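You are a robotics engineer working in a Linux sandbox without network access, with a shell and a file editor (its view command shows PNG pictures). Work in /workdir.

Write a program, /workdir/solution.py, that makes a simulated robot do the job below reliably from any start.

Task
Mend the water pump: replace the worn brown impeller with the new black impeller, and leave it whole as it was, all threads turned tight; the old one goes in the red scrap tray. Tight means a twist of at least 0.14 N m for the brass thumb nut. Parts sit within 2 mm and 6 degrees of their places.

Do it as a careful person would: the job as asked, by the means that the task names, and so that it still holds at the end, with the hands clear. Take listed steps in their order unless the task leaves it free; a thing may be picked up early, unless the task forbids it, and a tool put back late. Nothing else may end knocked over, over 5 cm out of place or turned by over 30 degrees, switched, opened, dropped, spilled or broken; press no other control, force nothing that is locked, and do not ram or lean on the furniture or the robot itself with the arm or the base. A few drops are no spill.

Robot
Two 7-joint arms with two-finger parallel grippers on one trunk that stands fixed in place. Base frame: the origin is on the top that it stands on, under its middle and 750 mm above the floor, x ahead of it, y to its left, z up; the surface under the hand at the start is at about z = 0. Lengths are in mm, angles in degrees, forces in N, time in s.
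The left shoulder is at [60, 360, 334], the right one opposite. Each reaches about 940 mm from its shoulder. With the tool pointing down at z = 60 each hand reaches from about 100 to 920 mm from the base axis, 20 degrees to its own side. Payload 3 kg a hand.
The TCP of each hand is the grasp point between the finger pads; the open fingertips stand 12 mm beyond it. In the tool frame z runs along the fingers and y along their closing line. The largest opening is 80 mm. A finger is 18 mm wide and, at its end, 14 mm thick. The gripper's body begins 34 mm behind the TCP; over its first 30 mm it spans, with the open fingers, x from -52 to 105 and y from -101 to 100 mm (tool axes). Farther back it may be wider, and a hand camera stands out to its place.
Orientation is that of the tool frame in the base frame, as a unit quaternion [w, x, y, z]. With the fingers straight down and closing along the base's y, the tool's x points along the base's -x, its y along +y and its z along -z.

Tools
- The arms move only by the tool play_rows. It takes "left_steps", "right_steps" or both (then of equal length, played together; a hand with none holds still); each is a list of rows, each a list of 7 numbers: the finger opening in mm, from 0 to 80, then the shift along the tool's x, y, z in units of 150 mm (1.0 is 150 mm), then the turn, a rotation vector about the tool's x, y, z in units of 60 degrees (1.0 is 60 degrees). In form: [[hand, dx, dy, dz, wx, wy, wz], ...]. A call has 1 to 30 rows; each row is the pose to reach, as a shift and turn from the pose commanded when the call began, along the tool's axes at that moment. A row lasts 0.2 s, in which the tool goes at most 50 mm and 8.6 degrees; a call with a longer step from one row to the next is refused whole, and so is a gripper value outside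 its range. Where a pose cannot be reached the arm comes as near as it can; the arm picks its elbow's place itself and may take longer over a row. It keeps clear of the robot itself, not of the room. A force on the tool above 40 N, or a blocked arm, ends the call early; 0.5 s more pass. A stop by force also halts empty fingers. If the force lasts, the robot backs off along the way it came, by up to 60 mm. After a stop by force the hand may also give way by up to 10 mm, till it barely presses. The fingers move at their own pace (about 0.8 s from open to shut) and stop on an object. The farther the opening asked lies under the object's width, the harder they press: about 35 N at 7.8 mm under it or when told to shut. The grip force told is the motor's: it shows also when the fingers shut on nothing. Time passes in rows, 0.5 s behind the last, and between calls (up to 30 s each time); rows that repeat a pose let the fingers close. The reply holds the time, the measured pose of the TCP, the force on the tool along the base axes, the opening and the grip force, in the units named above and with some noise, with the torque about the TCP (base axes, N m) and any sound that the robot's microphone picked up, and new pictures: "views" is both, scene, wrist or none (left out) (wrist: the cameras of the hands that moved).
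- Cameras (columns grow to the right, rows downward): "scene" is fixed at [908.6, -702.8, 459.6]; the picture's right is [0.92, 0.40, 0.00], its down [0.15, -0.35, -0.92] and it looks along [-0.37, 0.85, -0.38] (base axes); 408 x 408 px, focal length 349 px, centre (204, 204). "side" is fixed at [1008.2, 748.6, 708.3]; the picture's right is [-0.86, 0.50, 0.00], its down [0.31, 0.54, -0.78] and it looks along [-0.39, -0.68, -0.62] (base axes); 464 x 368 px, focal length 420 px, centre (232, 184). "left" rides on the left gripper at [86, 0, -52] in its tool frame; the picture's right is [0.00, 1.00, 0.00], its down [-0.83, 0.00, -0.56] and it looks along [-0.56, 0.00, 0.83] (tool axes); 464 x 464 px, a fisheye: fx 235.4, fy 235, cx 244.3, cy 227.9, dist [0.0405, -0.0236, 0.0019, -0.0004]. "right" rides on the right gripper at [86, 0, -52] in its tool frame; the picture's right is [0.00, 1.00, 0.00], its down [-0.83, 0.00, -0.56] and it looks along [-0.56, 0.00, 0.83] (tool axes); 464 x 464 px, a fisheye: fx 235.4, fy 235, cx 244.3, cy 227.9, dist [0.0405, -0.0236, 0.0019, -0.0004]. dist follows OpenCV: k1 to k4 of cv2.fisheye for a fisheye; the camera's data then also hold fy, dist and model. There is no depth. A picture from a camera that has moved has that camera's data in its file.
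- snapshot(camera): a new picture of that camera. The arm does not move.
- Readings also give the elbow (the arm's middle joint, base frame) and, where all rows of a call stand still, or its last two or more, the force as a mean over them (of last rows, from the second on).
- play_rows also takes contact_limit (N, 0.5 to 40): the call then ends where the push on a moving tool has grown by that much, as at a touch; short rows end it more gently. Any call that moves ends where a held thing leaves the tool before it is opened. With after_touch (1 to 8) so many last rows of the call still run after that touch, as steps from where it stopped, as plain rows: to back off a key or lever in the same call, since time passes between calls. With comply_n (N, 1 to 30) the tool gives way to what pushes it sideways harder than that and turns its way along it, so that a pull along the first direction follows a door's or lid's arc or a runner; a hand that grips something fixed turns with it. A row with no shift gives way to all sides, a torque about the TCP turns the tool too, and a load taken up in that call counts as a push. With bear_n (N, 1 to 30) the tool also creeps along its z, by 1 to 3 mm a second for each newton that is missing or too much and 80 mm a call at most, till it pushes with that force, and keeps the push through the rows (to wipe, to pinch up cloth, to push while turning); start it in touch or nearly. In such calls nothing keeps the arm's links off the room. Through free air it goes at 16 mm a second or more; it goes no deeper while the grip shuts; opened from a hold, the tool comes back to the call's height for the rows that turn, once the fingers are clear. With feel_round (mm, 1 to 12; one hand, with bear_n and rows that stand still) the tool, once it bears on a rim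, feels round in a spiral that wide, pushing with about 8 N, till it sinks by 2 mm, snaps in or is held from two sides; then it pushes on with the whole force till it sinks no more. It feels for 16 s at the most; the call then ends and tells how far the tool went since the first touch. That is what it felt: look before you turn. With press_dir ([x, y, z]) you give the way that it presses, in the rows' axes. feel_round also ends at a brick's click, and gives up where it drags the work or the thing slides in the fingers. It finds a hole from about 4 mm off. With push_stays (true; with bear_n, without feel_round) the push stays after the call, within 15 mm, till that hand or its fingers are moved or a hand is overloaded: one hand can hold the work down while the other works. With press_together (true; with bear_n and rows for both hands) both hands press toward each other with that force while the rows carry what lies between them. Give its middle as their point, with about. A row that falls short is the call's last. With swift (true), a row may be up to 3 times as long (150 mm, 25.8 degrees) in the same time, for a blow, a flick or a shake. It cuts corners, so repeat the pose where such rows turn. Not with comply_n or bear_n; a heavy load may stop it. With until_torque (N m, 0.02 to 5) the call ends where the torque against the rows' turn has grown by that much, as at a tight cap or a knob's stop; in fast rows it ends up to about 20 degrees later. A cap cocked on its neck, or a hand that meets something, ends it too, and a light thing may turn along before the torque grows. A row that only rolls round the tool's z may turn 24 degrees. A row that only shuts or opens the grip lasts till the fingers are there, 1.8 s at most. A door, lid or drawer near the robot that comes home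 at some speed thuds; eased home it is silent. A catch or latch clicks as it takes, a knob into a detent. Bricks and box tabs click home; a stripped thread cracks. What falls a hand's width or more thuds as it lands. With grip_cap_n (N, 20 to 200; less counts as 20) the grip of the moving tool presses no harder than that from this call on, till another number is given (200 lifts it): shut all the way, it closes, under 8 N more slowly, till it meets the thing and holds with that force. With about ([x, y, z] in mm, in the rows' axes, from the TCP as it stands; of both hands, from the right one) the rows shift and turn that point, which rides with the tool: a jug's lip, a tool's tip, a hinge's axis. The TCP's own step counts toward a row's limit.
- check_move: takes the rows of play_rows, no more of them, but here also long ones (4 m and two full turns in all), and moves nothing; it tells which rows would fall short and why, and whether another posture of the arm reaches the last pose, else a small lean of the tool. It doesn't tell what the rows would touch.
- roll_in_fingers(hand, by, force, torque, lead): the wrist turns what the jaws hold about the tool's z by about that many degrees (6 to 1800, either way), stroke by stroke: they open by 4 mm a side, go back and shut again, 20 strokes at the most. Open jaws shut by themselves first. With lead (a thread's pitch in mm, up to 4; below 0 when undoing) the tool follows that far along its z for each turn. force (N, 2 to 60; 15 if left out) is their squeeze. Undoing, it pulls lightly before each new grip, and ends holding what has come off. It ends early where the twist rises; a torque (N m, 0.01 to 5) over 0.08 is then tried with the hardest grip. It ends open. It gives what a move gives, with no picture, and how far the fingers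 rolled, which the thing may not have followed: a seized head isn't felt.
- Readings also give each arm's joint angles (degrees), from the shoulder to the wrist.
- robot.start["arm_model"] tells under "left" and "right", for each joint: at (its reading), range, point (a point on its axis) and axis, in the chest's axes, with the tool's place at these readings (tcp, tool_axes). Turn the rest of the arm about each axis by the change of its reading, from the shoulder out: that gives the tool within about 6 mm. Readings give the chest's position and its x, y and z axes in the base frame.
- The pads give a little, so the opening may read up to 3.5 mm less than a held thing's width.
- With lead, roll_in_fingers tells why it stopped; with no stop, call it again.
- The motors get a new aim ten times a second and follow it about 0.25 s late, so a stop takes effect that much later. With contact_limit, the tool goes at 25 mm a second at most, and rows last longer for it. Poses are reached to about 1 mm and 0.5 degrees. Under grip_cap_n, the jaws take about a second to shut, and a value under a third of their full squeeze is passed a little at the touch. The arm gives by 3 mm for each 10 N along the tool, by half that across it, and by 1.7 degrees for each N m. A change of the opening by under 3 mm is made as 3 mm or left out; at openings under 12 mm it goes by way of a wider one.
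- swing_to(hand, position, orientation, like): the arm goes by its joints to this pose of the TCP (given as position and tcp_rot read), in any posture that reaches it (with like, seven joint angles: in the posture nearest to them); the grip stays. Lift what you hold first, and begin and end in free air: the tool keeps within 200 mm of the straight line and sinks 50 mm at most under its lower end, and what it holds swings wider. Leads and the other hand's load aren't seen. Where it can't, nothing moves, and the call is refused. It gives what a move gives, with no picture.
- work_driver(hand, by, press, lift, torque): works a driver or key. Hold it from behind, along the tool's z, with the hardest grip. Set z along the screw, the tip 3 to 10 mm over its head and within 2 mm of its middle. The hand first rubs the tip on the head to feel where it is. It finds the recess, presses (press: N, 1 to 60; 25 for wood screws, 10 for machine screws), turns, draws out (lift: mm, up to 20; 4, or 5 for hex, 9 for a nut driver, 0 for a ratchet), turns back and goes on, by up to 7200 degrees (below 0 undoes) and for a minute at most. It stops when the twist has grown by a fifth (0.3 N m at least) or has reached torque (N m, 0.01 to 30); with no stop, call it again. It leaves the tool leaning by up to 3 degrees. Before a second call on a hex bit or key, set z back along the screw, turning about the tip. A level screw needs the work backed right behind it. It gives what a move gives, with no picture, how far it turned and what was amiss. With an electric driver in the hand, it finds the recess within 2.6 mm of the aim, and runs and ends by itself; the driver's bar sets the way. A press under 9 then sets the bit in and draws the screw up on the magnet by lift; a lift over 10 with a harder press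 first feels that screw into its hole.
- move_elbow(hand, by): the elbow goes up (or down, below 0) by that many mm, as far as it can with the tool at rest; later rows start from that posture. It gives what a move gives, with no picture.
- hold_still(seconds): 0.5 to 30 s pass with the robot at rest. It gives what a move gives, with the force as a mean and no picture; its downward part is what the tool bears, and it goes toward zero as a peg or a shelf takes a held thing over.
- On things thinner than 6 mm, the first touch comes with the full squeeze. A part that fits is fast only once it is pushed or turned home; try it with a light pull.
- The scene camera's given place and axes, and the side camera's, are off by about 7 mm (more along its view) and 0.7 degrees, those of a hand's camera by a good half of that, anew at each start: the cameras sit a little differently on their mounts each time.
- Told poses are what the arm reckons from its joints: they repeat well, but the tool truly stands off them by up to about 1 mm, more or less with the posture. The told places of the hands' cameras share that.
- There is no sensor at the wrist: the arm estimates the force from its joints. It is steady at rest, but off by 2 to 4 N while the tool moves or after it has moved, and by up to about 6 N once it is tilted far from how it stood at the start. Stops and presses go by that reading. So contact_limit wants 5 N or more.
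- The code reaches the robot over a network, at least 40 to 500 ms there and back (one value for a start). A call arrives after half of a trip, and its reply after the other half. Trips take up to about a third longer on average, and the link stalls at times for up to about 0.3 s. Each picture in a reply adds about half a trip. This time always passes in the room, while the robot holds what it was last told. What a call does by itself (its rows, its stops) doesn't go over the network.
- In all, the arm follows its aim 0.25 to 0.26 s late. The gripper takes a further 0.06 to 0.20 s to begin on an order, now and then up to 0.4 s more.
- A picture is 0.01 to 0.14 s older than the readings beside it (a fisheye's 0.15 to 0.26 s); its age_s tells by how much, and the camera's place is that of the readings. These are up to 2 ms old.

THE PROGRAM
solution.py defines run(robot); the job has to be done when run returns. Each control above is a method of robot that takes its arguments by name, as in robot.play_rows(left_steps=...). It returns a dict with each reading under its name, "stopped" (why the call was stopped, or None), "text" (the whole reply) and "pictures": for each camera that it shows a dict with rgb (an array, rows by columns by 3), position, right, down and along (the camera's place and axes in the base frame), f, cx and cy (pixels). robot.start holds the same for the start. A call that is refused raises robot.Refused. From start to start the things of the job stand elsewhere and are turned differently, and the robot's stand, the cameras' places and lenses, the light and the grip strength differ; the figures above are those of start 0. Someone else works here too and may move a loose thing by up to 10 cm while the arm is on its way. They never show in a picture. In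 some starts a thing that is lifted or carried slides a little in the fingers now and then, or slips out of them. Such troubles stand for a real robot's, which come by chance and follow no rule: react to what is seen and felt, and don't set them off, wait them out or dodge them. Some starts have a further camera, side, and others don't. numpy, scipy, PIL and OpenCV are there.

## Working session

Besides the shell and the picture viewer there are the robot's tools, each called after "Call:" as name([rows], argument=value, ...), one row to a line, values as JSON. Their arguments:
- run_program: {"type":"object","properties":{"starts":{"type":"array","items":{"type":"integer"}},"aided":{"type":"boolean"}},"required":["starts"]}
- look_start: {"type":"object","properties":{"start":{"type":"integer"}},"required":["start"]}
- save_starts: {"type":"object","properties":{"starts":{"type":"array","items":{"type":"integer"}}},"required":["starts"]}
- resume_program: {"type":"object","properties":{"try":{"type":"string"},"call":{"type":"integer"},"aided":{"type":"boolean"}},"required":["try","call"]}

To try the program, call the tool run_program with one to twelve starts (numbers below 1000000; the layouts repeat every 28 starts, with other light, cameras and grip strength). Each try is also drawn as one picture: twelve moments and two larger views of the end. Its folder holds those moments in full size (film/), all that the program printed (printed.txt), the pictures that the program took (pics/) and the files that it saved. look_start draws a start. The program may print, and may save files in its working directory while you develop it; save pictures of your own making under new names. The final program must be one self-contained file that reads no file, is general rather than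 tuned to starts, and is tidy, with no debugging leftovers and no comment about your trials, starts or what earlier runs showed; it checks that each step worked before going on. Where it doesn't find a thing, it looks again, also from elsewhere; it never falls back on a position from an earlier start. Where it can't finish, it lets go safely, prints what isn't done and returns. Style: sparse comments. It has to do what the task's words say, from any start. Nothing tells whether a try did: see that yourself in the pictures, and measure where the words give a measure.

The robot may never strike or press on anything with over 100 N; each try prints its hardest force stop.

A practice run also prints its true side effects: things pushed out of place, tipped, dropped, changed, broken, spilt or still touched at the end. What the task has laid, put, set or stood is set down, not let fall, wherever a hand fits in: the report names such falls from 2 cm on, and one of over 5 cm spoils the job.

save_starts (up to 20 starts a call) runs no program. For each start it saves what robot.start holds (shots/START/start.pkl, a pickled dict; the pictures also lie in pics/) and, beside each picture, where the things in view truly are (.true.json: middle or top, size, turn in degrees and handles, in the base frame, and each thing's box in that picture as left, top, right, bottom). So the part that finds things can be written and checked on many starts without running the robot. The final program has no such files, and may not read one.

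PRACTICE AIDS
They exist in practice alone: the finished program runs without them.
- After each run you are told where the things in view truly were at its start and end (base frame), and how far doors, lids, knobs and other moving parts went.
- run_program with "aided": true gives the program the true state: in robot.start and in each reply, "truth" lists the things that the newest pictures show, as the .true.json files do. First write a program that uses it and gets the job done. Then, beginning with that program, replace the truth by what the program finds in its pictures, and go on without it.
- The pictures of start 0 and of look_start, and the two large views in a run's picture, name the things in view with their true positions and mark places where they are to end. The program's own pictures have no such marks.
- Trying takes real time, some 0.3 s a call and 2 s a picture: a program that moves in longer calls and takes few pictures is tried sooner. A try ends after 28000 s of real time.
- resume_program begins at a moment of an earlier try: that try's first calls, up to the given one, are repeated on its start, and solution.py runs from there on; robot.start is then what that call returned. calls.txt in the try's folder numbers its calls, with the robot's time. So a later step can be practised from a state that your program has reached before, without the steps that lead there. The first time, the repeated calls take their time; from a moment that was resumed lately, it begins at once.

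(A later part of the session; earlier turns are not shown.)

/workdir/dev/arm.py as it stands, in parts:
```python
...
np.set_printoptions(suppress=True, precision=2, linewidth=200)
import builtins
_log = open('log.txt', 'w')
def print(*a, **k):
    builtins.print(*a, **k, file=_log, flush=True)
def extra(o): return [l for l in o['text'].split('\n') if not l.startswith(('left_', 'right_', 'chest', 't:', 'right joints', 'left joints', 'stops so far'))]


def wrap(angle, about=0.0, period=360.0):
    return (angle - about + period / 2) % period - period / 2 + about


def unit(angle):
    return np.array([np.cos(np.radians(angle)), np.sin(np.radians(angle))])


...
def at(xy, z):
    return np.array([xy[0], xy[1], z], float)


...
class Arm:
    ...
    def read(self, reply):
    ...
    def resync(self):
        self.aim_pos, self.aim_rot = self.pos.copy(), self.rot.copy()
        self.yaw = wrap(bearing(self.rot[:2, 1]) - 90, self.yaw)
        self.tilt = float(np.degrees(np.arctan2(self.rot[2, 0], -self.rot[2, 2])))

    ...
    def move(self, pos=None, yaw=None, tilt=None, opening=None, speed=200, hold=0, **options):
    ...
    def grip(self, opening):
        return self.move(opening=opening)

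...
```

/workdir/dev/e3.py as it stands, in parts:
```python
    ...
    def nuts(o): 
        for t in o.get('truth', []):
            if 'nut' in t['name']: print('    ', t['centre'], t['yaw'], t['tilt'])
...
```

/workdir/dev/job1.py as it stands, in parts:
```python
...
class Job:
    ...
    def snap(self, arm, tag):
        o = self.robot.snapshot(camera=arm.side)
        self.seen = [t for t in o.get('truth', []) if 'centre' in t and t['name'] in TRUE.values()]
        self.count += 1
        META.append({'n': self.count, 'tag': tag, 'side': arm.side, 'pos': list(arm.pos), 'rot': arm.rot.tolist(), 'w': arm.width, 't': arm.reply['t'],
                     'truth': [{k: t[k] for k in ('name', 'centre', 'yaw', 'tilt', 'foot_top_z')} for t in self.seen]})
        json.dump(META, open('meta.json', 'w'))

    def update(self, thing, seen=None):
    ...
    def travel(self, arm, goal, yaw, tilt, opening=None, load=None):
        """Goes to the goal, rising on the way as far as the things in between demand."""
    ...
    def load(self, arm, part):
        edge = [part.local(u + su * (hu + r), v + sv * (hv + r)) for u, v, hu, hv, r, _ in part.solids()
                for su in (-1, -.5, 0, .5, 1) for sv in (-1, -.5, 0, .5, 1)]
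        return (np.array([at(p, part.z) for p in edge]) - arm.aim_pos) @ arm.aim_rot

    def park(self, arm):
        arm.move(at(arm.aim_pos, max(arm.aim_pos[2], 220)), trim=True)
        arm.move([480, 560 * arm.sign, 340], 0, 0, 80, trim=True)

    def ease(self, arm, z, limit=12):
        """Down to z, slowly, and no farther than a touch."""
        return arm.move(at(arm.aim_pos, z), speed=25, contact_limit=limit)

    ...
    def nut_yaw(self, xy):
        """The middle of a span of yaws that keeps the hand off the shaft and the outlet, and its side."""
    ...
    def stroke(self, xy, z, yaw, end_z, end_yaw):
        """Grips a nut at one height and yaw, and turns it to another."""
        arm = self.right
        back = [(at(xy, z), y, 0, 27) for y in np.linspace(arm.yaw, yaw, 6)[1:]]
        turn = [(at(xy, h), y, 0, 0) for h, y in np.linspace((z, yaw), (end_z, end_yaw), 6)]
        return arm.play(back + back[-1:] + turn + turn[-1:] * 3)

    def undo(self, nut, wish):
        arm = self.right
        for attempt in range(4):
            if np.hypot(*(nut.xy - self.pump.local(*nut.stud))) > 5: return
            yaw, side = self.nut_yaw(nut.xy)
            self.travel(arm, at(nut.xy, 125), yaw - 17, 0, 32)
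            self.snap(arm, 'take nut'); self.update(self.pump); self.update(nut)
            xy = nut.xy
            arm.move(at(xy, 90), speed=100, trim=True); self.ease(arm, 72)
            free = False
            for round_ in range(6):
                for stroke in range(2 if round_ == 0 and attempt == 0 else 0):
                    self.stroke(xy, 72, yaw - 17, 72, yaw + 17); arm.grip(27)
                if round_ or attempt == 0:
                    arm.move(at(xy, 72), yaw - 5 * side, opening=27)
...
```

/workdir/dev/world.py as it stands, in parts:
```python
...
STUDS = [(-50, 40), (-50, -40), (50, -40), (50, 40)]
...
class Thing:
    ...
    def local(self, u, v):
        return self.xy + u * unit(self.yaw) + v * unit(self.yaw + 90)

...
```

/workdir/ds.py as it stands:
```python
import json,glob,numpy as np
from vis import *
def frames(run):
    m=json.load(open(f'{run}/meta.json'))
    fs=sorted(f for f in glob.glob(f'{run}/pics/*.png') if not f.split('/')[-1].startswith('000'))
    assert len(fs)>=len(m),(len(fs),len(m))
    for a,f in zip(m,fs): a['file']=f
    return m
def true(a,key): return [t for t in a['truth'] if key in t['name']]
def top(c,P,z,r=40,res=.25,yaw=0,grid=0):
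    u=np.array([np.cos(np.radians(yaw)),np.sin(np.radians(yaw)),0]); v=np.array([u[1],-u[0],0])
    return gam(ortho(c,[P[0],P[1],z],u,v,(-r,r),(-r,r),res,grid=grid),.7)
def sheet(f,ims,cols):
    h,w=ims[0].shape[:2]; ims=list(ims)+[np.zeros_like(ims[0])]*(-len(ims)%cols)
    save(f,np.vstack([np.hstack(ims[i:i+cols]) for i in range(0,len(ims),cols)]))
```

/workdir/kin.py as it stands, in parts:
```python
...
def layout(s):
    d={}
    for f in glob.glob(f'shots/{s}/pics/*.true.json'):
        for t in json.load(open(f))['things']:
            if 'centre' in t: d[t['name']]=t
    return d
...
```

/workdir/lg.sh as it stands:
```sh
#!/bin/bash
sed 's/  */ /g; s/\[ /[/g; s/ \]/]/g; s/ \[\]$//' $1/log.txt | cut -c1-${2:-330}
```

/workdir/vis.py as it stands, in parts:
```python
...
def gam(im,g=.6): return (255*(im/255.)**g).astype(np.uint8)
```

```bash
cd /workdir; grep -n -E 'until_torque|roll_in' dev/e*.py dev/lib*.py | cut -c1-220; for r in runs/00[3-9]_* runs/010_*; do n=$(cat $r/log.txt $r/printed.txt 2>/dev/null | grep -c -i -E 'torque against|twist'); echo -n "$r:$n "; done
```

```text
dev/e3.py:16:        o = a.take(robot.roll_in_fingers(hand='right', by=by, force=30, lead=-1.0))
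dev/e5.py:19:            a.take(robot.roll_in_fingers(hand='right', by=-1800 if i else -360, force=20, lead=-1.0)); a.sync(); snap('rolled'); print('real', time.time() - t0)
dev/e6.py:27:        a.rows([[0, 0, 0, 0, 0, 0, 2 * j] for j in range(1, 25)], until_torque=0.25); snap('until')
dev/e6.py:60:        a.rows(rows, until_torque=0.25); snap('on %d' % (3 * i + 3))
runs/003_start0:0 runs/004_start0:0 runs/005_start0:0 runs/006_start0:0 runs/006_start28:0 runs/007_start0:0 runs/007_start2:0 runs/008_start0:0 runs/008_start2:0 runs/009_start0:0 runs/009_start2:0 runs/009_start3:0 runs/009_start4:0 runs/009_start5:0 runs/009_start6:0 runs/010_start0:0 
```

```bash
cd /workdir; sed -n '8,62p' dev/e6.py | cut -c1-200; for r in runs/00[3-9]_*; do grep -l until_torque $r/solution.py; done; ./lg.sh runs/008_start0 260 2>/dev/null | head -5
```

```text
    def snap(tag, key='nut'):
        a.show(tag); o = robot.snapshot(camera='right'); 
        for t in o.get('truth', []):
            if key in t['name'] and np.hypot(*(np.array(t['centre']) - N)[:2]) < 20: print('    ', t['centre'], t['yaw'], t['tilt'])
        return o
    a.go(N + [0, 0, 150], down(psi + 48), grip=30); a.show('high')
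    a.go(N + [0, 0, 90]); a.show('above')
    a.go(N + [0, 0, 71], step=10); snap('down')
    if P[1] > 100:
        a.go(grip=0); a.go(hold=2); a.show('shut')
        for i in range(14):
            a.rows([[0, 0, 0, 0, 0, 0, 1.5 if i < 6 else 5]] * 3); a.show('tighten')
            if i % 3 == 2: snap('')
        a.go(grip=30); a.go(hold=2); snap('open')
        a.go(R=down(psi)); a.go(grip=0); a.go(hold=2); a.show('shut')
        for i in range(8):
            a.rows([[0, 0, 0, 0, 0, 0, -1.5]] * 3); a.show('loosen')
            if i % 3 == 2: snap('')
        a.go(hold=2); a.show('before')
        a.rows([[0, 0, 0, 0, 0, 0, 2 * j] for j in range(1, 25)], until_torque=0.25); snap('until')
        a.go(hold=2); a.show('after')
        return
    for i in range(18):
        t0 = time.time()
        rows = []; z = 0; w = 0
        for s in range(3):
            rows += [[28, 0, 0, z - .13, 0, 0, w]]
            rows += [[28, 0, 0, z - .13, 0, 0, w + 24 * j] for j in range(1, 5)]; w += 96
            rows += [[14, 0, 0, z - .26, 0, 0, w]]; z -= .26
            rows += [[14, 0, 0, z, 0, 0, w - 24 * j] for j in range(1, 5)]; w -= 96
        a.rows(rows); snap('stroke %d' % (3 * i + 3)); print('real', time.time() - t0)
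        if i > 3:
            z = a.p[2]
            a.rows([[14, 0, 0, -3, 0, 0, 0]]); a.show('   pull')
            if a.p[2] - z > 2: break
            a.rows([[14, 0, 0, 3, 0, 0, 0]])
    snap('free')
    z = a.cp[2]
    a.go(a.cp + [0, 0, 20], step=10, grip=0, contact_limit=10); snap('up')
    a.go(a.cp + [0, 0, 40], step=20); snap('up')
    a.go(N + [60, 0, 140], down(0)); snap('up')
    a.go(N + [0, 0, 140], down(psi + 48)); a.go(N + [0, 0, z + 5]); a.show('back')
    a.go(N + [0, 0, z - 8], step=2, contact_limit=6); snap('touch')
    a.go(hold=2); a.show('hold')
    a.rows([[14, 0, 0, 0, 0, 0, 24 * j] for j in range(1, 5)]); snap('first')
    for i in range(18):
        rows = []; z = 0; w = 0
        for s in range(3):
            rows += [[28, 0, 0, z + .13, 0, 0, w]]
            rows += [[28, 0, 0, z + .13, 0, 0, w - 24 * j] for j in range(1, 5)]; w -= 96
            rows += [[14, 0, 0, z + .26, 0, 0, w]]; z += .26
            rows += [[14, 0, 0, z, 0, 0, w + 24 * j] for j in range(1, 5)]; w += 96
        a.rows(rows, until_torque=0.25); snap('on %d' % (3 * i + 3))
        if a.o['stopped']: break
    a.go(hold=2); a.show('hold')
runs/008_start0/solution.py
runs/008_start2/solution.py
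high t 3.6 p [504.3 134.1 150.4] e [0.3 0.1 0.4] [0.06 0.15 0.22] yaw 45.5 f [0.8 -0.5 0.5] T [0.04 0.1 0.05] w 30.0 gf 0.1 q7 7.6
above t 4.9 p [504.4 134.1 90.7] e [0.4 0.1 0.7] [0.21 0.09 0.22] yaw 45.5 f [0.3 2.2 -1.2] T [-0.35 0.03 0.09] w 30.0 gf 0.0 q7 8.6
down t 6.1 p [504.1 134.1 71.2] e [0.1 0.1 0.2] [0.17 0.19 0.22] yaw 45.5 f [2. 1.1 0.1] T [-0.14 0.23 0.05] w 30.0 gf 0.0 q7 8.9
 [504.0, 134.0, 59.0] 139.0 0
shut t 9.4 p [504. 134. 71.3] e [0. 0. 0.3] [0.21 0.09 0.22] yaw 45.5 f [2. 1.2 0.] T [-0.14 0.22 0.03] w 21.0 gf 35.2 q7 8.9
```

```bash
cd /workdir; ./lg.sh runs/008_start0 300 | sed -n '6,50p' | sed -E 's/ p \[[^]]*\] e \[[^]]*\] \[[^]]*\]//; s/ w [0-9.]+ gf [0-9.]+//' | cut -c1-200; ./lg.sh runs/008_start2 400 | grep -A1 -E '^on ' | tail -12 | sed -E 's/ p \[[^]]*\] e \[[^]]*\] \[[^]]*\]//; s/ w [0-9.]+ gf [0-9.]+//'| cut -c1-220
```

```text
tighten t 10.8 yaw 43.8 f [0.9 -0.6 1.5] T [0.06 0.13 0.1] q7 10.3
tighten t 12.3 yaw 42.5 f [-0.1 0.9 0.1] T [-0.09 0. 0.15] q7 11.5
tighten t 13.8 yaw 41.0 f [-1. 0.8 0.6] T [-0.13 -0.12 0.14] q7 12.8
 t 13.8 yaw 41.0 f [-1. 0.8 0.6] T [-0.13 -0.12 0.14] q7 12.8
 [504.0, 134.0, 59.0] 134.0 0
tighten t 15.7 yaw 39.4 f [-1.2 0.8 -0.6] T [-0.2 -0.12 0.18] q7 14.2
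tighten t 17.1 yaw 38.1 f [0.8 -0.7 0.6] T [0.02 -0.12 0.12] q7 15.4
tighten t 18.6 yaw 36.6 f [2.9 2.7 0.4] T [-0.3 0.14 0.] q7 16.7
 t 18.6 yaw 36.6 f [2.9 2.7 0.4] T [-0.3 0.14 0.] q7 16.7
 [504.0, 134.0, 59.0] 131.0 0
tighten t 20.5 yaw 31.4 f [0.1 1.4 0.] T [-0.15 0.04 -0.03] q7 21.3
tighten t 21.9 yaw 26.2 f [0.8 -0.1 -1.3] T [0.11 0. -0.08] q7 26.1
tighten t 23.4 yaw 21.1 f [-1.4 0.3 0.2] T [-0.05 0.03 0.12] q7 30.5
 t 23.4 yaw 21.1 f [-1.4 0.3 0.2] T [-0.05 0.03 0.12] q7 30.5
 [504.0, 134.0, 59.0] 131.0 0
tighten t 25.3 yaw 16.6 f [1.7 0.7 -0.8] T [-0.11 0.27 0.2] q7 34.6
tighten t 26.7 yaw 11.7 f [1.9 1.5 -0.2] T [0.01 0.02 0.29] q7 38.8
tighten t 28.2 yaw 6.5 f [-0.6 -2.2 3.2] T [0.14 0.12 0.23] q7 43.3
 t 28.2 yaw 6.5 f [-0.6 -2.2 3.2] T [0.14 0.12 0.23] q7 43.3
 [504.0, 134.0, 59.0] 120.0 0
tighten t 30.1 yaw 1.8 f [-1. -1.1 2.8] T [-0.22 0.06 0.34] q7 47.6
tighten t 31.6 yaw -3.0 f [0.4 -1.2 -1.5] T [0.14 -0.07 0.35] q7 51.8
open t 34.5 yaw -3.7 f [1.3 0.4 0.5] T [-0.15 0.08 0.09] q7 52.3
 [504.0, 134.0, 59.0] 114.0 0
shut t 39.0 yaw -2.4 f [-1.2 -2.3 0.7] T [-0.27 0.03 0.22] q7 51.2
loosen t 40.4 yaw -1.1 f [1.3 2. -0.4] T [-0.22 -0.06 0.1] q7 50.2
loosen t 41.9 yaw 0.1 f [-0.7 -0.1 -0.4] T [-0.08 -0.13 -0.14] q7 49.1
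loosen t 43.3 yaw 1.5 f [-0.1 1.4 0.] T [-0.42 -0.06 -0.09] q7 47.9
 t 43.3 yaw 1.5 f [-0.1 1.4 0.] T [-0.42 -0.06 -0.09] q7 47.9
 [504.0, 134.0, 59.0] 114.0 0
loosen t 45.3 yaw 2.7 f [1.7 0.9 -0.9] T [0.09 0.14 -0.17] q7 46.7
loosen t 46.8 yaw 4.1 f [1.1 -1.7 -1.1] T [0.08 0.14 -0.46] q7 45.5
loosen t 48.2 yaw 6.0 f [0.2 -0.7 0.3] T [-0.16 -0.15 -0.28] q7 43.9
 t 48.2 yaw 6.0 f [0.2 -0.7 0.3] T [-0.16 -0.15 -0.28] q7 43.9
 [504.0, 134.0, 59.0] 116.0 0
loosen t 50.2 yaw 7.3 f [1.7 1.3 -1.6] T [-0.02 0.2 -0.14] q7 42.7
loosen t 51.6 yaw 8.7 f [0.3 0.1 0.4] T [0.02 -0.03 -0.34] q7 41.4
before t 53.1 yaw 8.9 f [-0.3 0. 1.1] T [0.03 0.02 0.02] q7 41.2
until t 54.6 yaw 6.3 f [-1.6 0. 0.5] T [0.08 -0.21 -0.13] q7 43.5 ['stopped in row 3 (right hand): the torque grew by the amount asked; the commanded pose is now the measured one']
 [504.0, 134.0, 59.0] 119.0 0
after t 56.5 yaw 6.7 f [-1.7 0.7 0.7] T [-0.34 -0.21 0.01] q7 43.3
on 6 t 137.8 yaw 15.6 f [-2.5 -0.9 0.1] T [0.07 0.25 0.] q7 31.5
 [484.0, 65.0, 64.0] 129.0 0
on 9 t 150.5 yaw 15.6 f [-3. 0.4 -0.2] T [-0.04 0.18 0.08] q7 31.4
 [484.0, 65.0, 63.0] -142.0 0
on 12 t 160.1 yaw 15.5 f [-6. -2.5 1.4] T [0.09 0.26 0.18] q7 31.3
 [484.0, 65.0, 62.0] -51.0 0
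on 15 t 170.5 yaw 15.6 f [-2.3 -0.1 -0.1] T [-0.01 0.26 0.17] q7 31.5
 [484.0, 65.0, 62.0] 40.0 0
on 18 t 180.7 yaw 15.7 f [-6.5 1.9 1.3] T [-0.12 0.07 -0.09] q7 31.9
 [484.0, 65.0, 61.0] 146.0 0
on 21 t 193.6 yaw 110.9 f [1.6 0.7 -0.4] T [-0.12 0.15 0.05] q7 -51.7 ['stopped in row 25 (right hand): the torque grew by the amount asked; the commanded pose is now the measured one']
 [484.0, 65.0, 61.0] -51.0 0
```

```bash
cd /workdir; cat > dev/e12.py <<'E'

def run(robot):
    import traceback
    try: exp(robot)
    except Exception: print(traceback.format_exc())


def exp(robot):
    job = Job(robot); arm = job.right
    start = [t for t in robot.start['truth'] if 'centre' in t]
    job.pump = Thing('pump'); job.update(job.pump, start); job.things = [job.pump]
    job.nuts = [Thing('nut', job.pump.local(*STUDS[0]), 49)]; nut = job.nuts[0]
    job.park(job.left)
    yaw, side = job.nut_yaw(nut.xy)
    job.travel(arm, at(nut.xy, 125), yaw - 17, 0, 32)
    def truth():
        job.snap(arm, 'x'); job.update(nut); return round(wrap(nut.yaw - job.pump.yaw))
    truth(); xy = nut.xy
    arm.move(at(xy, 90), speed=100, trim=True); job.ease(arm, 72)
    for _ in range(2):
        job.stroke(xy, 72, yaw - 17, 72, yaw + 17); print('loosened', arm.width, arm.torque[2], truth()); arm.grip(27)
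    for k in range(5):
        arm.move(at(xy, 72), yaw + 17, opening=27, hold=2); out = ['open %.2f' % arm.torque[2]]
        arm.grip(0); out += ['%.1f/%.2f' % (arm.width, arm.torque[2])]
        for y in np.linspace(yaw + 17, yaw - 17, 7)[1:]:
            arm.move(at(xy, 72), y); out += ['%.1f/%.2f' % (arm.width, arm.torque[2])]
        arm.grip(27)
        print(k, ' '.join(out), 'open %.2f' % arm.torque[2], truth(), arm.reply['t'])
    for _ in range(2):
        job.stroke(xy, 72, yaw - 17, 72, yaw + 17); print('loosened', arm.width, arm.torque[2], truth()); arm.grip(27)
    for k in range(4):
        arm.move(at(xy, 72), yaw + 17, opening=27, hold=2)
        o = robot.roll_in_fingers(hand='right', by=30, force=35, torque=0.2, lead=0.8); arm.read(o); arm.resync(); arm.opening = arm.width
        print(k, round(arm.yaw - yaw, 1), arm.pos - at(xy, 72), arm.width, o['t'], extra(o), truth())
E
cat dev/arm.py dev/world.py dev/job1.py dev/e12.py > solution.py; python3 -m py_compile solution.py
```

```text
(no output)
```

Call:
run_program(starts=[0,2], aided=true)

```text
start 0: the program ran to its end; ended at 144 s after 80 calls; force stops 0; side effects: none; picture: runs/017_start0/film.png
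truly, at the start (base frame, mm): water pump base middle [440.0, 137.0, 63.0], turned 139.0 degrees; black impeller middle [695.0, -199.0, 20.0], turned -130.0 degrees; cream pump housing middle [440.0, 137.0, 59.0], turned 139.0 degrees; blue slinger ring middle [440.0, 137.0, 81.0], turned 139.0 degrees; brass thumb nut middle [451.0, 74.0, 59.0], turned 139.0 degrees; brass thumb nut middle [376.0, 139.0, 59.0], turned 139.0 degrees; brass thumb nut middle [504.0, 134.0, 59.0], turned 139.0 degrees; brass thumb nut middle [428.0, 200.0, 59.0], turned 139.0 degrees; red scrap tray top [538.0, 387.0, 4.0], turned 91.0 degrees; red scrap tray middle [538.0, 387.0, 15.0], turned 91.0 degrees; pump board middle [445.0, -200.0, 5.0], turned 90.0 degrees; water pump leaflet middle [183.0, -18.0, 133.0], turned 88.0 degrees; used spark plug middle [426.0, 745.0, 45.0], turned 0.0 degrees; used spark plug middle [390.0, 745.0, 45.0], turned 0.0 degrees; spark plug block middle [426.0, 745.0, 15.0], turned 0.0 degrees; new part board middle [648.0, -199.0, 11.0], turned 88.0 degrees
truly, at the end (base frame, mm): water pump base middle [440.0, 136.0, 63.0], turned 139.0 degrees; black impeller middle [695.0, -199.0, 20.0], turned -130.0 degrees; cream pump housing middle [440.0, 136.0, 59.0], turned 139.0 degrees; blue slinger ring middle [440.0, 136.0, 81.0], turned 139.0 degrees; brass thumb nut middle [451.0, 73.0, 59.0], turned 117.0 degrees; brass thumb nut middle [376.0, 139.0, 59.0], turned 139.0 degrees; brass thumb nut middle [504.0, 133.0, 59.0], turned 139.0 degrees; brass thumb nut middle [428.0, 199.0, 59.0], turned 139.0 degrees; red scrap tray top [538.0, 387.0, 4.0], turned 91.0 degrees; water pump leaflet middle [183.0, -18.0, 133.0], turned 88.0 degrees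; pump board middle [445.0, -200.0, 5.0], turned 90.0 degrees; red scrap tray middle [538.0, 387.0, 15.0], turned 91.0 degrees; new part board middle [648.0, -199.0, 11.0], turned 88.0 degrees; used spark plug middle [426.0, 745.0, 45.0], turned 0.0 degrees; used spark plug middle [390.0, 745.0, 45.0], turned 0.0 degrees; spark plug block middle [426.0, 745.0, 15.0], turned 0.0 degrees

start 2: the program ran to its end; ended at 150 s after 80 calls; force stops 0; side effects: none; picture: runs/017_start2/film.png
truly, at the start (base frame, mm): water pump base middle [456.0, 7.0, 63.0], turned 26.0 degrees; black impeller middle [697.0, -334.0, 20.0], turned 68.0 degrees; cream pump housing middle [456.0, 7.0, 59.0], turned 26.0 degrees; blue slinger ring middle [456.0, 7.0, 81.0], turned 26.0 degrees; brass thumb nut middle [394.0, 21.0, 59.0], turned 26.0 degrees; brass thumb nut middle [484.0, 64.0, 59.0], turned 26.0 degrees; brass thumb nut middle [429.0, -51.0, 59.0], turned 26.0 degrees; brass thumb nut middle [519.0, -7.0, 59.0], turned 26.0 degrees; red scrap tray top [563.0, 305.0, 4.0], turned 87.0 degrees; red scrap tray middle [563.0, 305.0, 15.0], turned 87.0 degrees; pump board middle [445.0, -300.0, 5.0], turned 90.0 degrees; new part board middle [645.0, -295.0, 11.0], turned 90.0 degrees
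truly, at the end (base frame, mm): water pump base middle [456.0, 7.0, 63.0], turned 26.0 degrees; black impeller middle [697.0, -334.0, 20.0], turned 68.0 degrees; cream pump housing middle [456.0, 7.0, 59.0], turned 26.0 degrees; blue slinger ring middle [456.0, 7.0, 81.0], turned 26.0 degrees; brass thumb nut middle [394.0, 21.0, 59.0], turned 14.0 degrees; brass thumb nut middle [484.0, 65.0, 59.0], turned 26.0 degrees; brass thumb nut middle [429.0, -51.0, 59.0], turned 26.0 degrees; brass thumb nut middle [519.0, -7.0, 59.0], turned 26.0 degrees; red scrap tray top [563.0, 305.0, 4.0], turned 87.0 degrees; water pump leaflet middle [165.0, 13.0, 133.0], turned 89.0 degrees; used spark plug middle [426.0, 645.0, 45.0], turned 0.0 degrees; used spark plug middle [390.0, 645.0, 45.0], turned 0.0 degrees; pump board middle [445.0, -300.0, 5.0], turned 90.0 degrees; red scrap tray middle [563.0, 305.0, 15.0], turned 87.0 degrees; spark plug block middle [426.0, 645.0, 15.0], turned 0.0 degrees; new part board middle [645.0, -295.0, 11.0], turned 90.0 degrees
truly, parts that move: plug tester hood turns from 0 (shut) to 100 (open) degrees: -0 at the start, -0 to -0 on the way, -0 at the end; spark plug tester test key slides from 0 (shut) to 2 (open) mm: -0 at the start, -0 to -0 on the way, -0 at the end
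```

```bash
cd /workdir; for n in 0 2; do ./lg.sh runs/017_start$n 330; done
```

```text
loosened 19.8 -0.01 35
loosened 20.7 0.05 70
0 open 0.04 20.7/0.02 20.7/0.02 20.7/0.04 20.7/0.00 20.7/-0.01 20.7/0.01 20.7/0.05 open 0.07 36 33.1
1 open -0.03 19.8/-0.02 19.8/-0.06 19.8/-0.06 19.8/-0.08 19.8/0.01 19.8/-0.10 19.8/0.03 open -0.04 3 44.9
2 open -0.06 20.7/-0.05 20.7/0.07 20.7/0.06 20.7/0.19 20.7/0.33 21.0/0.26 21.0/0.16 open -0.03 -18 56.8
3 open 0.05 20.7/0.05 20.1/0.04 19.8/0.23 19.8/0.51 20.1/0.55 20.7/0.49 21.0/0.43 open 0.11 -25 68.8
4 open -0.02 21.0/0.00 20.7/0.06 20.4/-0.02 19.8/0.06 20.1/0.34 20.4/0.31 21.0/0.26 open 0.02 -26 80.5
loosened 19.8 -0.02 -9
loosened 20.7 0.02 25
0 -13.0 [0.2 -0.7 0.3] 33.3 100.2 ['fingers rolled: 30.0', 'strokes: 1'] -1
1 5.6 [-0.6 0.1 -0.8] 31.8 114.7 ['fingers rolled: 11.0', 'strokes: 2', 'stopped: the twist at the wrist rose to the torque asked for'] -19
2 4.1 [-0.1 -0.4 -0.3] 32.7 128.9 ['fingers rolled: 11.0', 'strokes: 2', 'stopped: the twist at the wrist rose to the torque asked for'] -21
3 2.9 [0. -0.5 -0.5] 32.7 142.9 ['fingers rolled: 12.0', 'strokes: 2', 'stopped: the twist at the wrist rose to the torque asked for'] -22
loosened 21.1 0.13 34
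loosened 20.7 0.0 68
0 open -0.03 20.7/-0.01 20.7/0.07 20.7/0.01 20.7/0.08 20.7/0.09 20.7/0.03 20.7/0.10 open 0.11 34 34.7
1 open -0.10 21.1/-0.05 21.1/-0.08 21.1/0.14 21.1/0.20 21.1/0.14 21.1/0.11 21.1/0.35 open 0.29 0 47.1
2 open 0.18 20.4/0.15 20.0/0.00 20.0/0.26 20.0/0.18 20.0/0.37 20.0/0.54 20.0/0.56 open 0.18 -22 59.1
3 open 0.10 20.7/0.00 21.1/0.34 21.1/0.22 20.7/0.06 20.4/-0.02 20.0/0.00 20.0/0.44 open -0.01 -22 70.9
4 open -0.04 20.7/-0.01 21.1/0.40 21.1/0.15 20.7/0.15 20.4/0.02 20.0/-0.07 20.0/0.41 open 0.10 -23 83.0
loosened 20.0 0.08 7
loosened 20.7 0.05 42
0 -13.3 [-0.5 -0.3 -0.5] 32.6 104.3 ['fingers rolled: 30.0', 'strokes: 1'] 12
1 -3.2 [-0.4 -0.8 -0.2] 31.8 119.3 ['fingers rolled: 11.0', 'strokes: 2', 'stopped: the twist at the wrist rose to the torque asked for'] -12
2 -3.2 [-0.5 -0.7 -0.3] 33.7 134.5 ['fingers rolled: 18.0', 'strokes: 2', 'stopped: the twist at the wrist rose to the torque asked for'] -11
3 -3.8 [-0.5 -0.8 -0.2] 33.7 149.7 ['fingers rolled: 17.0', 'strokes: 2', 'stopped: the twist at the wrist rose to the torque asked for'] -12
```

```bash
cd /workdir; python3 - <<'E'
from ds import *
ims=[]
for r in (31,36):
    m=frames(f'runs/015_start{r}')
    sel=[a for a in m if a['tag'] in('survey','calibrate')]
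    for a in sel[1:5] if r==31 else [sel[0],sel[2],sel[5],sel[7]]:
        ims.append(cv2.resize(load(a['file'])['rgb'],(400,400),interpolation=cv2.INTER_AREA))
sheet('tmp/a.png',ims,4)
from kin import layout
for n in range(28):
    d=layout(n); a,b=d['black impeller'],d['new part board']
    print(n,round(np.hypot(*(np.array(a['centre'])-b['centre'])[:2])),a['foot_top_z'][0],a['tilt'],end=' | ')
E
```

```text
0 47 9.0 0 | 1 67 -1.0 18 | 2 65 9.0 0 | 3 36 9.0 0 | 4 60 9.0 0 | 5 64 9.0 0 | 6 98 0.0 0 | 7 72 0.0 24 | 8 84 0.0 18 | 9 62 9.0 0 | 10 65 -3.0 21 | 11 52 9.0 0 | 12 66 -3.0 20 | 13 116 0.0 0 | 14 61 -2.0 20 | 15 43 9.0 0 | 16 36 9.0 0 | 17 71 -3.0 23 | 18 10 9.0 0 | 19 59 9.0 0 | 20 86 -2.0 17 | 21 84 -3.0 19 | 22 45 9.0 0 | 23 66 9.0 0 | 24 66 -3.0 22 | 25 64 -3.0 19 | 26 91 9.0 0 | 27 68 -3.0 19 | 
```

View /workdir/tmp/a.png

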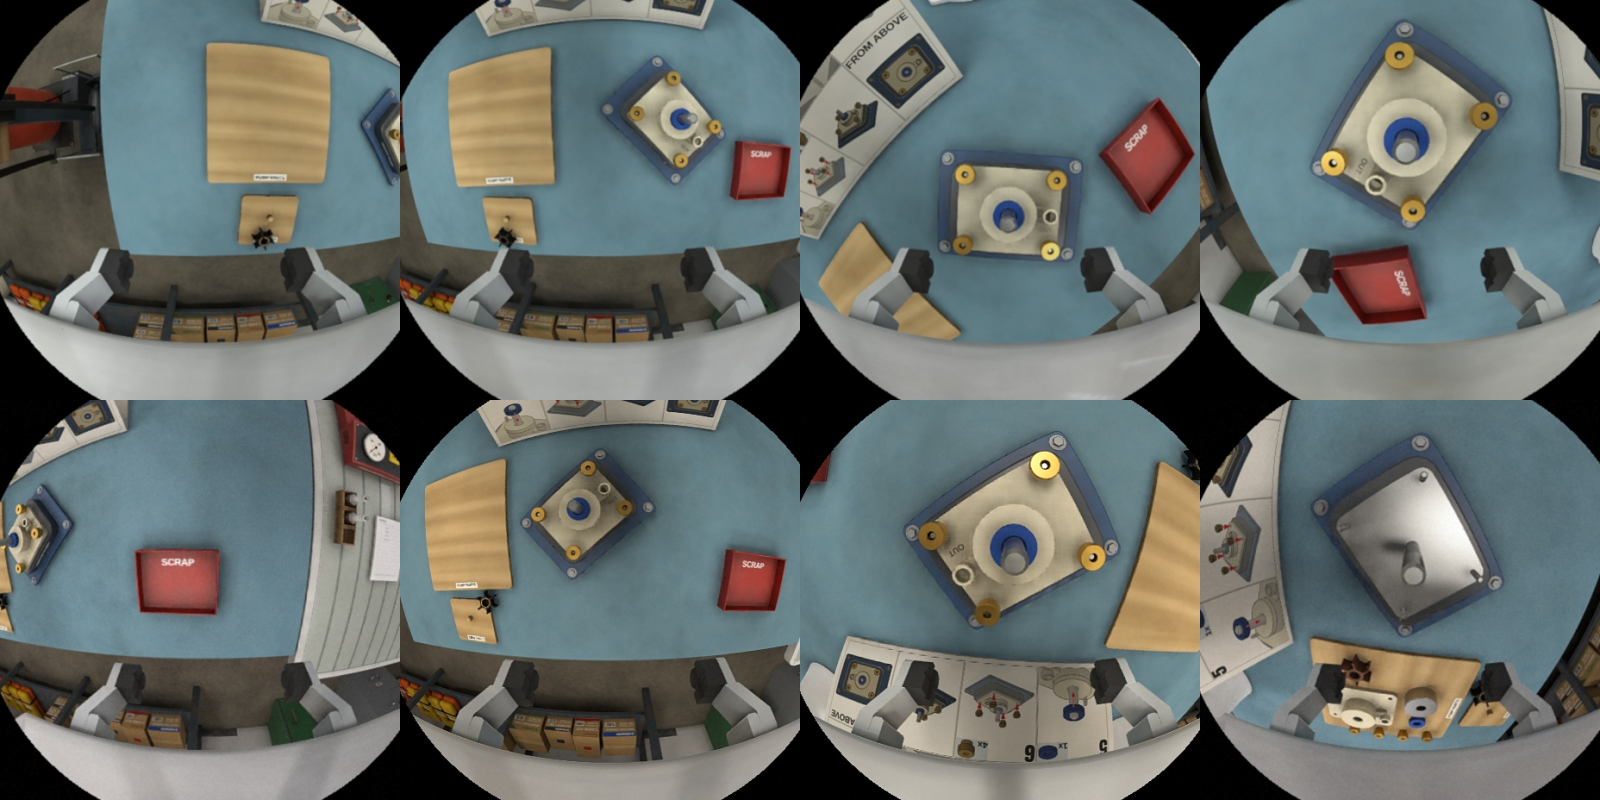

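```bash
cd /workdir; cat > dev/see.py <<'E'


# ---------------------------------------------------------------- seeing

# how the inside of an outline differs from its outside, as weights on the logarithms of red, green and blue
BRIGHT, WARM, RED, ANY = np.array([.5, .5, .5]), np.array([1., 0, -1]), np.array([1., -1, 0]), np.zeros(3)


def outline(cue, low, high, radius, half=(0, 0), centre=(0, 0), count=24):
    """Rows (u, v, normal, low, high, cue) along a circle or a rounded rectangle that stands from low to high."""
    if any(half):
        spread = np.linspace(-1, 1, count // 4)
        places = [(s * (half[0] + radius), t * half[1], s, 0) for s in (-1, 1) for t in spread] + \
                 [(t * half[0], s * (half[1] + radius), 0, s) for s in (-1, 1) for t in spread]
    else:
        places = [(*(radius * unit(a)), *unit(a)) for a in np.arange(count) * 360 / count]
    return np.array([(u + centre[0], v + centre[1], nu, nv, low, high, *cue) for u, v, nu, nv in places])


class View:
    """A hand camera's picture, with the error of the camera's mount taken out."""

    def __init__(self, picture, mount):
        self.picture = picture
        self.tone = cv2.GaussianBlur(np.log(picture['rgb'].astype(np.float32) + 15), (0, 0), 1.0)
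        self.place(mount)
        rows, columns = np.indices(self.tone.shape[:2])
        self.clear = (np.hypot(columns - picture['cx'], rows - picture['cy']) < 235).astype(np.uint8)

    def place(self, mount):
        axes = np.array([self.picture[k] for k in ('right', 'down', 'along')], float).T
        self.origin = np.array(self.picture['position']) + axes @ mount[:3]
        self.axes = axes @ Rot.from_rotvec(mount[3:], degrees=True).as_matrix()

    def project(self, points):
        x, y, z = np.moveaxis((points - self.origin).astype(np.float32) @ self.axes.astype(np.float32), -1, 0)
        off = np.hypot(x, y) + 1e-6
        angle, p = np.arctan2(off, z), self.picture
        scale = angle * np.polyval(np.r_[p['dist'][3::-1], 1].astype(np.float32), angle * angle) / off
        return np.stack([p['cx'] - .5 + p['f'] * scale * x, p['cy'] - .5 + p['fy'] * scale * y], -1).astype(np.float32)

    def hide(self, points):
        cv2.fillConvexPoly(self.clear, cv2.convexHull(self.project(points).round().astype(np.int32)), 0)

    def sample(self, points):
        """The tones at a 2-D array of points, and whether each is in sight."""
        pixels = self.project(points)
        return cv2.remap(self.tone, pixels, None, cv2.INTER_LINEAR), cv2.remap(self.clear, pixels, None, cv2.INTER_NEAREST)

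    def scores(self, shape, places, z, yaw, gap):
        turn = np.array([unit(yaw), unit(yaw + 90)])
        xy, normal, cue = places[:, None] + shape[:, :2] @ turn, shape[:, 2:4] @ turn, shape[:, 6:]
        height = z + np.where(np.sum((self.origin[:2] - xy) * normal, -1) > 0, shape[:, 4], shape[:, 5])
        (inner, seen_in), (outer, seen_out) = (self.sample(np.dstack([xy + s * gap * normal, height])) for s in (-1, 1))
        step = inner - outer
        step = np.where(cue.any(1), np.sum(step * cue, -1), 0.7 * np.linalg.norm(step, axis=-1))
        seen = seen_in * seen_out
        return np.sum(np.tanh(step / 0.3) * seen, 1) / np.maximum(seen.sum(1), 0.6 * len(shape))

    def match(self, shape, xy, z, reach, yaw=0.0, swing=0.0):
        """The best fit of a shape within reach of xy and within swing of yaw: score, xy, yaw."""
        size = np.hypot(*shape[:, :2].T).max()
        pixel = np.linalg.norm(self.origin - at(xy, z + shape[:, 5].mean())) / self.picture['f']
        step = np.clip(reach / 12, pixel, max(pixel, min(4, size / 5)))
        while True:
            shifts = np.arange(-np.ceil(reach / step), np.ceil(reach / step) + 1) * step
            places = xy + np.dstack(np.meshgrid(shifts, shifts)).reshape(-1, 2)
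            pitch = np.degrees(1.3 * step / size)
            yaws = yaw + np.arange(-np.ceil(swing / pitch), np.ceil(swing / pitch) + 1) * pitch
            table = np.array([self.scores(shape, places, z, y, max(step, 1.2 * pixel)) for y in yaws])
            i, j = np.unravel_index(table.argmax(), table.shape)
            xy, yaw = places[j], yaws[i]
            if step < 0.15:
                return Fit(float(table[i, j]), xy, float(yaw))
            reach, swing, step = step, pitch * (swing > 0), step / 2


Fit = namedtuple('Fit', 'score xy yaw')
E
cat > lab.py <<'E'
import sys,json,glob,time,os,pickle,numpy as np,cv2
from ds import *
src=open('dev/arm.py').read(); src=src[:src.index('import builtins')]+src[src.index('def wrap'):]
exec(src+open('dev/world.py').read()+open('dev/see.py').read())
def draw(v,shape,xy,z,yaw,im,k,col=(0,255,0)):
    turn=np.array([unit(yaw),unit(yaw+90)]); p=xy+shape[:,:2]@turn; n=shape[:,2:4]@turn
    h=z+np.where(np.sum((v.origin[:2]-p)*n,-1)>0,shape[:,4],shape[:,5])
    for q in v.project(np.c_[p,h]): cv2.circle(im,tuple(int(round(c)) for c in (q+.5)*k-.5),1,col,-1)
def big(v,k=3,g=.7): return cv2.resize(gam(v.picture['rgb'],g),None,fx=k,fy=k,interpolation=cv2.INTER_CUBIC)
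def crop(v,im,P,k,r):
    c=((v.project(np.array([P]))[0]+.5)*k).astype(int); im=cv2.copyMakeBorder(im,r,r,r,r,0); c=np.clip(c,0,im.shape[0]-2*r); return im[c[1]:c[1]+2*r,c[0]:c[0]+2*r]
E
cat > tmp/c1.py <<'E'
from lab import *
from scipy.optimize import least_squares
BOLTS=[(s*88,t*63) for s in(-1,1) for t in(-1,1)]
NUT=np.vstack([outline(WARM,8,20,11)])
RING=outline(-WARM,0,10,16)
WASH=outline(BRIGHT,12,13,9)
PUMP=np.vstack([outline(BRIGHT,42,49,11,(50,40),count=40)]+[outline(WARM,57,69,11,centre=s,count=8) for s in STUDS]+[outline(-WARM,76,86,16,count=12)]+[outline(BRIGHT,12,13,9,centre=s,count=6) for s in BOLTS])
obs={}
for run in sorted(glob.glob('runs/01[35]_*')):
    m=frames(run); O=[]
    for a in [a for a in m if a['tag'] in('survey','calibrate') and a['side']=='right'][1:]:
        v=View(load(a['file']),np.zeros(6)); t=true(a,'pump base')[0]; t0=time.time()
        f=v.match(PUMP,np.array([510,25.]),0,150,90,90) if a['tag']=='survey' else v.match(PUMP,np.array(t['centre'][:2]),0,12,t['yaw'],3)
        if a['tag']=='survey': print(run[5:],'%.2f'%f.score,f.xy-t['centre'][:2],'%.1f'%wrap(f.yaw-t['yaw'],0,180),'%.1fs'%(time.time()-t0))
        th=Thing('pump',f.xy,0,f.yaw+180*round((t['yaw']-f.yaw)/180))
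        for kind,shape,z,top,pts in((0,NUT,49,69,STUDS),(1,RING,76,86,[(0,0)]),(2,WASH,0,13,BOLTS)):
            for p in pts:
                g=v.match(shape,th.local(*p),z,4); O.append((v.picture,kind,p,top,v.project(at(g.xy,top)),g.score))
    obs[run]=(O,t)
pickle.dump(obs,open('tmp/obs.pkl','wb'))
E
PYTHONPATH=. python3 tmp/c1.py
```

```text
Traceback (most recent call last):
  File "/workdir/tmp/c1.py", line 1, in <module>
    from lab import *
  File "/workdir/lab.py", line 1, in <module>
    import sys,json,glob,time,os,pickle,numpy as np,cv2
ModuleNotFoundError: No module named 'cv2'
```

```bash
cd /workdir; echo $PYTHONPATH; cat > r.sh <<'E'
#!/bin/bash
PYTHONPATH=/workdir:$PYTHONPATH exec python3 "$@"
E
chmod +x r.sh; ./r.sh tmp/c1.py
```

```text
013_start28 0.72 [3. 1.] -0.4 22.1s
013_start29 0.75 [1.   3.62] -0.0 22.5s
013_start30 0.81 [ 0.12 -1.5 ] 0.5 21.9s
013_start35 0.77 [-1.    3.62] -0.4 21.5s
013_start45 0.69 [11.38 -4.62] 0.0 21.0s
013_start49 0.76 [-3.12  7.25] 0.0 18.9s
015_start31 0.79 [-4.12 -5.25] 0.0 20.6s
015_start32 0.80 [1.12 2.12] 0.5 22.3s
015_start33 0.86 [-0.75  3.  ] 0.6 23.7s
015_start36 0.81 [1.   1.12] 0.0 22.3s
```

```bash
cd /workdir; cat > tmp/c2.py <<'E'
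from lab import *
from scipy.optimize import least_squares
obs=pickle.load(open('tmp/obs.pkl','rb'))
def proj(pic,mount,P):
    v=View.__new__(View); v.picture=pic; v.place(mount)
    x,y,z=(P-v.origin)@v.axes; off=np.hypot(x,y); a=np.arctan2(off,z); s=a*np.polyval(np.r_[pic['dist'][3::-1],1],a*a)/off
    return np.array([pic['cx']-.5+pic['f']*s*x,pic['cy']-.5+pic['fy']*s*y])
def res(q,O,g,kinds=(0,1,2)):
    th=Thing('pump',q[6:8],0,q[8]); r=[]
    for pic,kind,p,top,px,sc in O:
        if kind not in kinds or sc<.35: continue
        if kind==2: p=np.sign(p)*g[:2]; top=g[2]
        if kind==1: top=g[3]
        r+=list(proj(pic,q[:6],at(th.local(*p),top))-px)
    return np.array(r)
G=[]
for run,(O,t) in obs.items():
    q0=np.r_[np.zeros(6),t['centre'][:2],t['yaw']]
    s=least_squares(lambda q:res(q[:9],O,np.r_[q[9:11],13,86]),np.r_[q0,88,63],loss='soft_l1',f_scale=.3)
    s2=least_squares(lambda q:res(q,O,[88,63,13,86],(0,1)),q0,loss='soft_l1',f_scale=.3)
    print(run[5:],s.x[:6],s.x[6:9]-q0[6:],s.x[9:],'rms %.2f'%s.fun.std(),len(s.fun),'| nuts only',s2.x[:6],'%.2f'%s2.fun.std())
    print('      scores',[np.round(np.percentile([o[5] for o in O if o[1]==k],[0,50]),2) for k in range(3)])
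E
./r.sh tmp/c2.py
```

```text
013_start28 [ 1.4  -3.01  3.43  0.1  -0.12 -0.18] [ 0.43 -0.12 -0.26] [87.66 61.58] rms 0.43 72 | nuts only [ 1.76 -2.21  3.76  0.41 -0.25 -0.09] 0.44
      scores [array([0.8 , 0.84]), array([0.73, 0.74]), array([0.51, 0.71])]
013_start29 [-1.9   3.7  -4.82  0.1  -0.26  0.01] [ 0.47  0.43 -0.13] [87.73 61.89] rms 0.49 72 | nuts only [-1.59  3.69 -4.45  0.17 -0.37  0.02] 0.54
      scores [array([0.75, 0.85]), array([0.65, 0.71]), array([0.61, 0.83])]
013_start30 [ 1.45 -0.   -7.06 -0.47  0.11 -0.08] [0.1  0.16 0.29] [87.81 62.05] rms 0.54 72 | nuts only [ 1.86 -0.96 -6.81 -0.73 -0.03 -0.03] 0.61
      scores [array([0.75, 0.85]), array([0.61, 0.7 ]), array([0.5 , 0.85])]
013_start35 [ 1.42 -1.49  5.6  -0.12 -0.32 -0.47] [-0.61  0.9  -0.1 ] [87.95 62.08] rms 0.39 72 | nuts only [ 1.42 -1.89  5.77 -0.24 -0.33 -0.51] 0.38
      scores [array([0.71, 0.88]), array([0.78, 0.8 ]), array([0.6 , 0.87])]
013_start45 [ 4.2  -7.45  6.49  0.51  0.2   0.25] [-0.1  -0.6  -0.33] [87.67 61.91] rms 0.35 70 | nuts only [ 3.93 -6.93  6.55  0.66  0.29  0.44] 0.38
      scores [array([0.82, 0.85]), array([0.75, 0.76]), array([0.32, 0.83])]
013_start49 [-5.75  0.31  5.21 -0.22 -0.16 -0.04] [-0.57  1.38  0.04] [87.73 61.79] rms 0.34 72 | nuts only [-5.74 -0.01  5.28 -0.31 -0.19 -0.03] 0.35
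      scores [array([0.82, 0.85]), array([0.75, 0.77]), array([0.59, 0.83])]
015_start31 [ 1.7   3.1   3.45 -0.09  0.47  0.35] [ 0.21 -0.49 -0.06] [87.67 61.94] rms 0.29 72 | nuts only [ 1.82  2.94  3.48 -0.14  0.45  0.3 ] 0.32
      scores [array([0.78, 0.85]), array([0.79, 0.81]), array([0.59, 0.87])]
015_start32 [-0.49 -2.76  5.43 -0.2  -0.33  0.34] [ 0.71 -0.34 -0.03] [88.16 61.95] rms 0.60 72 | nuts only [ 0.09 -3.2   5.54 -0.37 -0.51  0.23] 0.56
      scores [array([0.86, 0.89]), array([0.77, 0.81]), array([0.6 , 0.83])]
015_start33 [-4.93  2.64  3.47  0.43 -0.01  0.48] [-0.43 -1.29  0.13] [87.63 61.86] rms 0.32 72 | nuts only [-5.09  2.73  3.55  0.46  0.04  0.5 ] 0.34
      scores [array([0.83, 0.89]), array([0.81, 0.84]), array([0.48, 0.89])]
015_start36 [ 0.51  0.9   7.51  0.75 -0.44 -0.06] [-0.28 -0.69 -0.05] [88.26 62.12] rms 0.66 72 | nuts only [ 1.2   1.11  7.51  0.85 -0.7  -0.02] 0.53
      scores [array([0.72, 0.88]), array([0.77, 0.8 ]), array([0.52, 0.89])]
```

```bash
cd /workdir; cat > tmp/c3.py <<'E'
from lab import *
m=frames('runs/015_start36'); m2=frames('runs/016_start32') if 0 else []
def pick(tag,i=0): return [a for a in m if a['tag']==tag][i]
ims=[]
for a in [pick('take nut',1),pick('spot nut',3),pick('put nut',3),pick('spot housing'),pick('take cup'),pick('take worn impeller'),pick('take worn impeller',1),pick('take new impeller'),pick('take cup',1),pick('over cup'),pick('take housing',1),pick('over housing')]:
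    im=cv2.resize(gam(load(a['file'])['rgb'],.8)[20:420,32:432],(380,380),interpolation=cv2.INTER_AREA); cv2.putText(im,a['tag'],(5,15),0,.5,(255,255,0),1); ims.append(im)
sheet('tmp/a.png',ims,4)
E
./r.sh tmp/c3.py; ls runs/016_start32/pics | sed -n '1,6p;$p'; ls runs/016_start32/pics/*.png | wc -l; python3 -c "
import json;print(len(json.load(open('runs/016_start32/meta.json'))))"
```

```text
308_right.json
308_right.png
312_right.json
312_right.png
320_right.json
320_right.png
849_right.png
119
119
```

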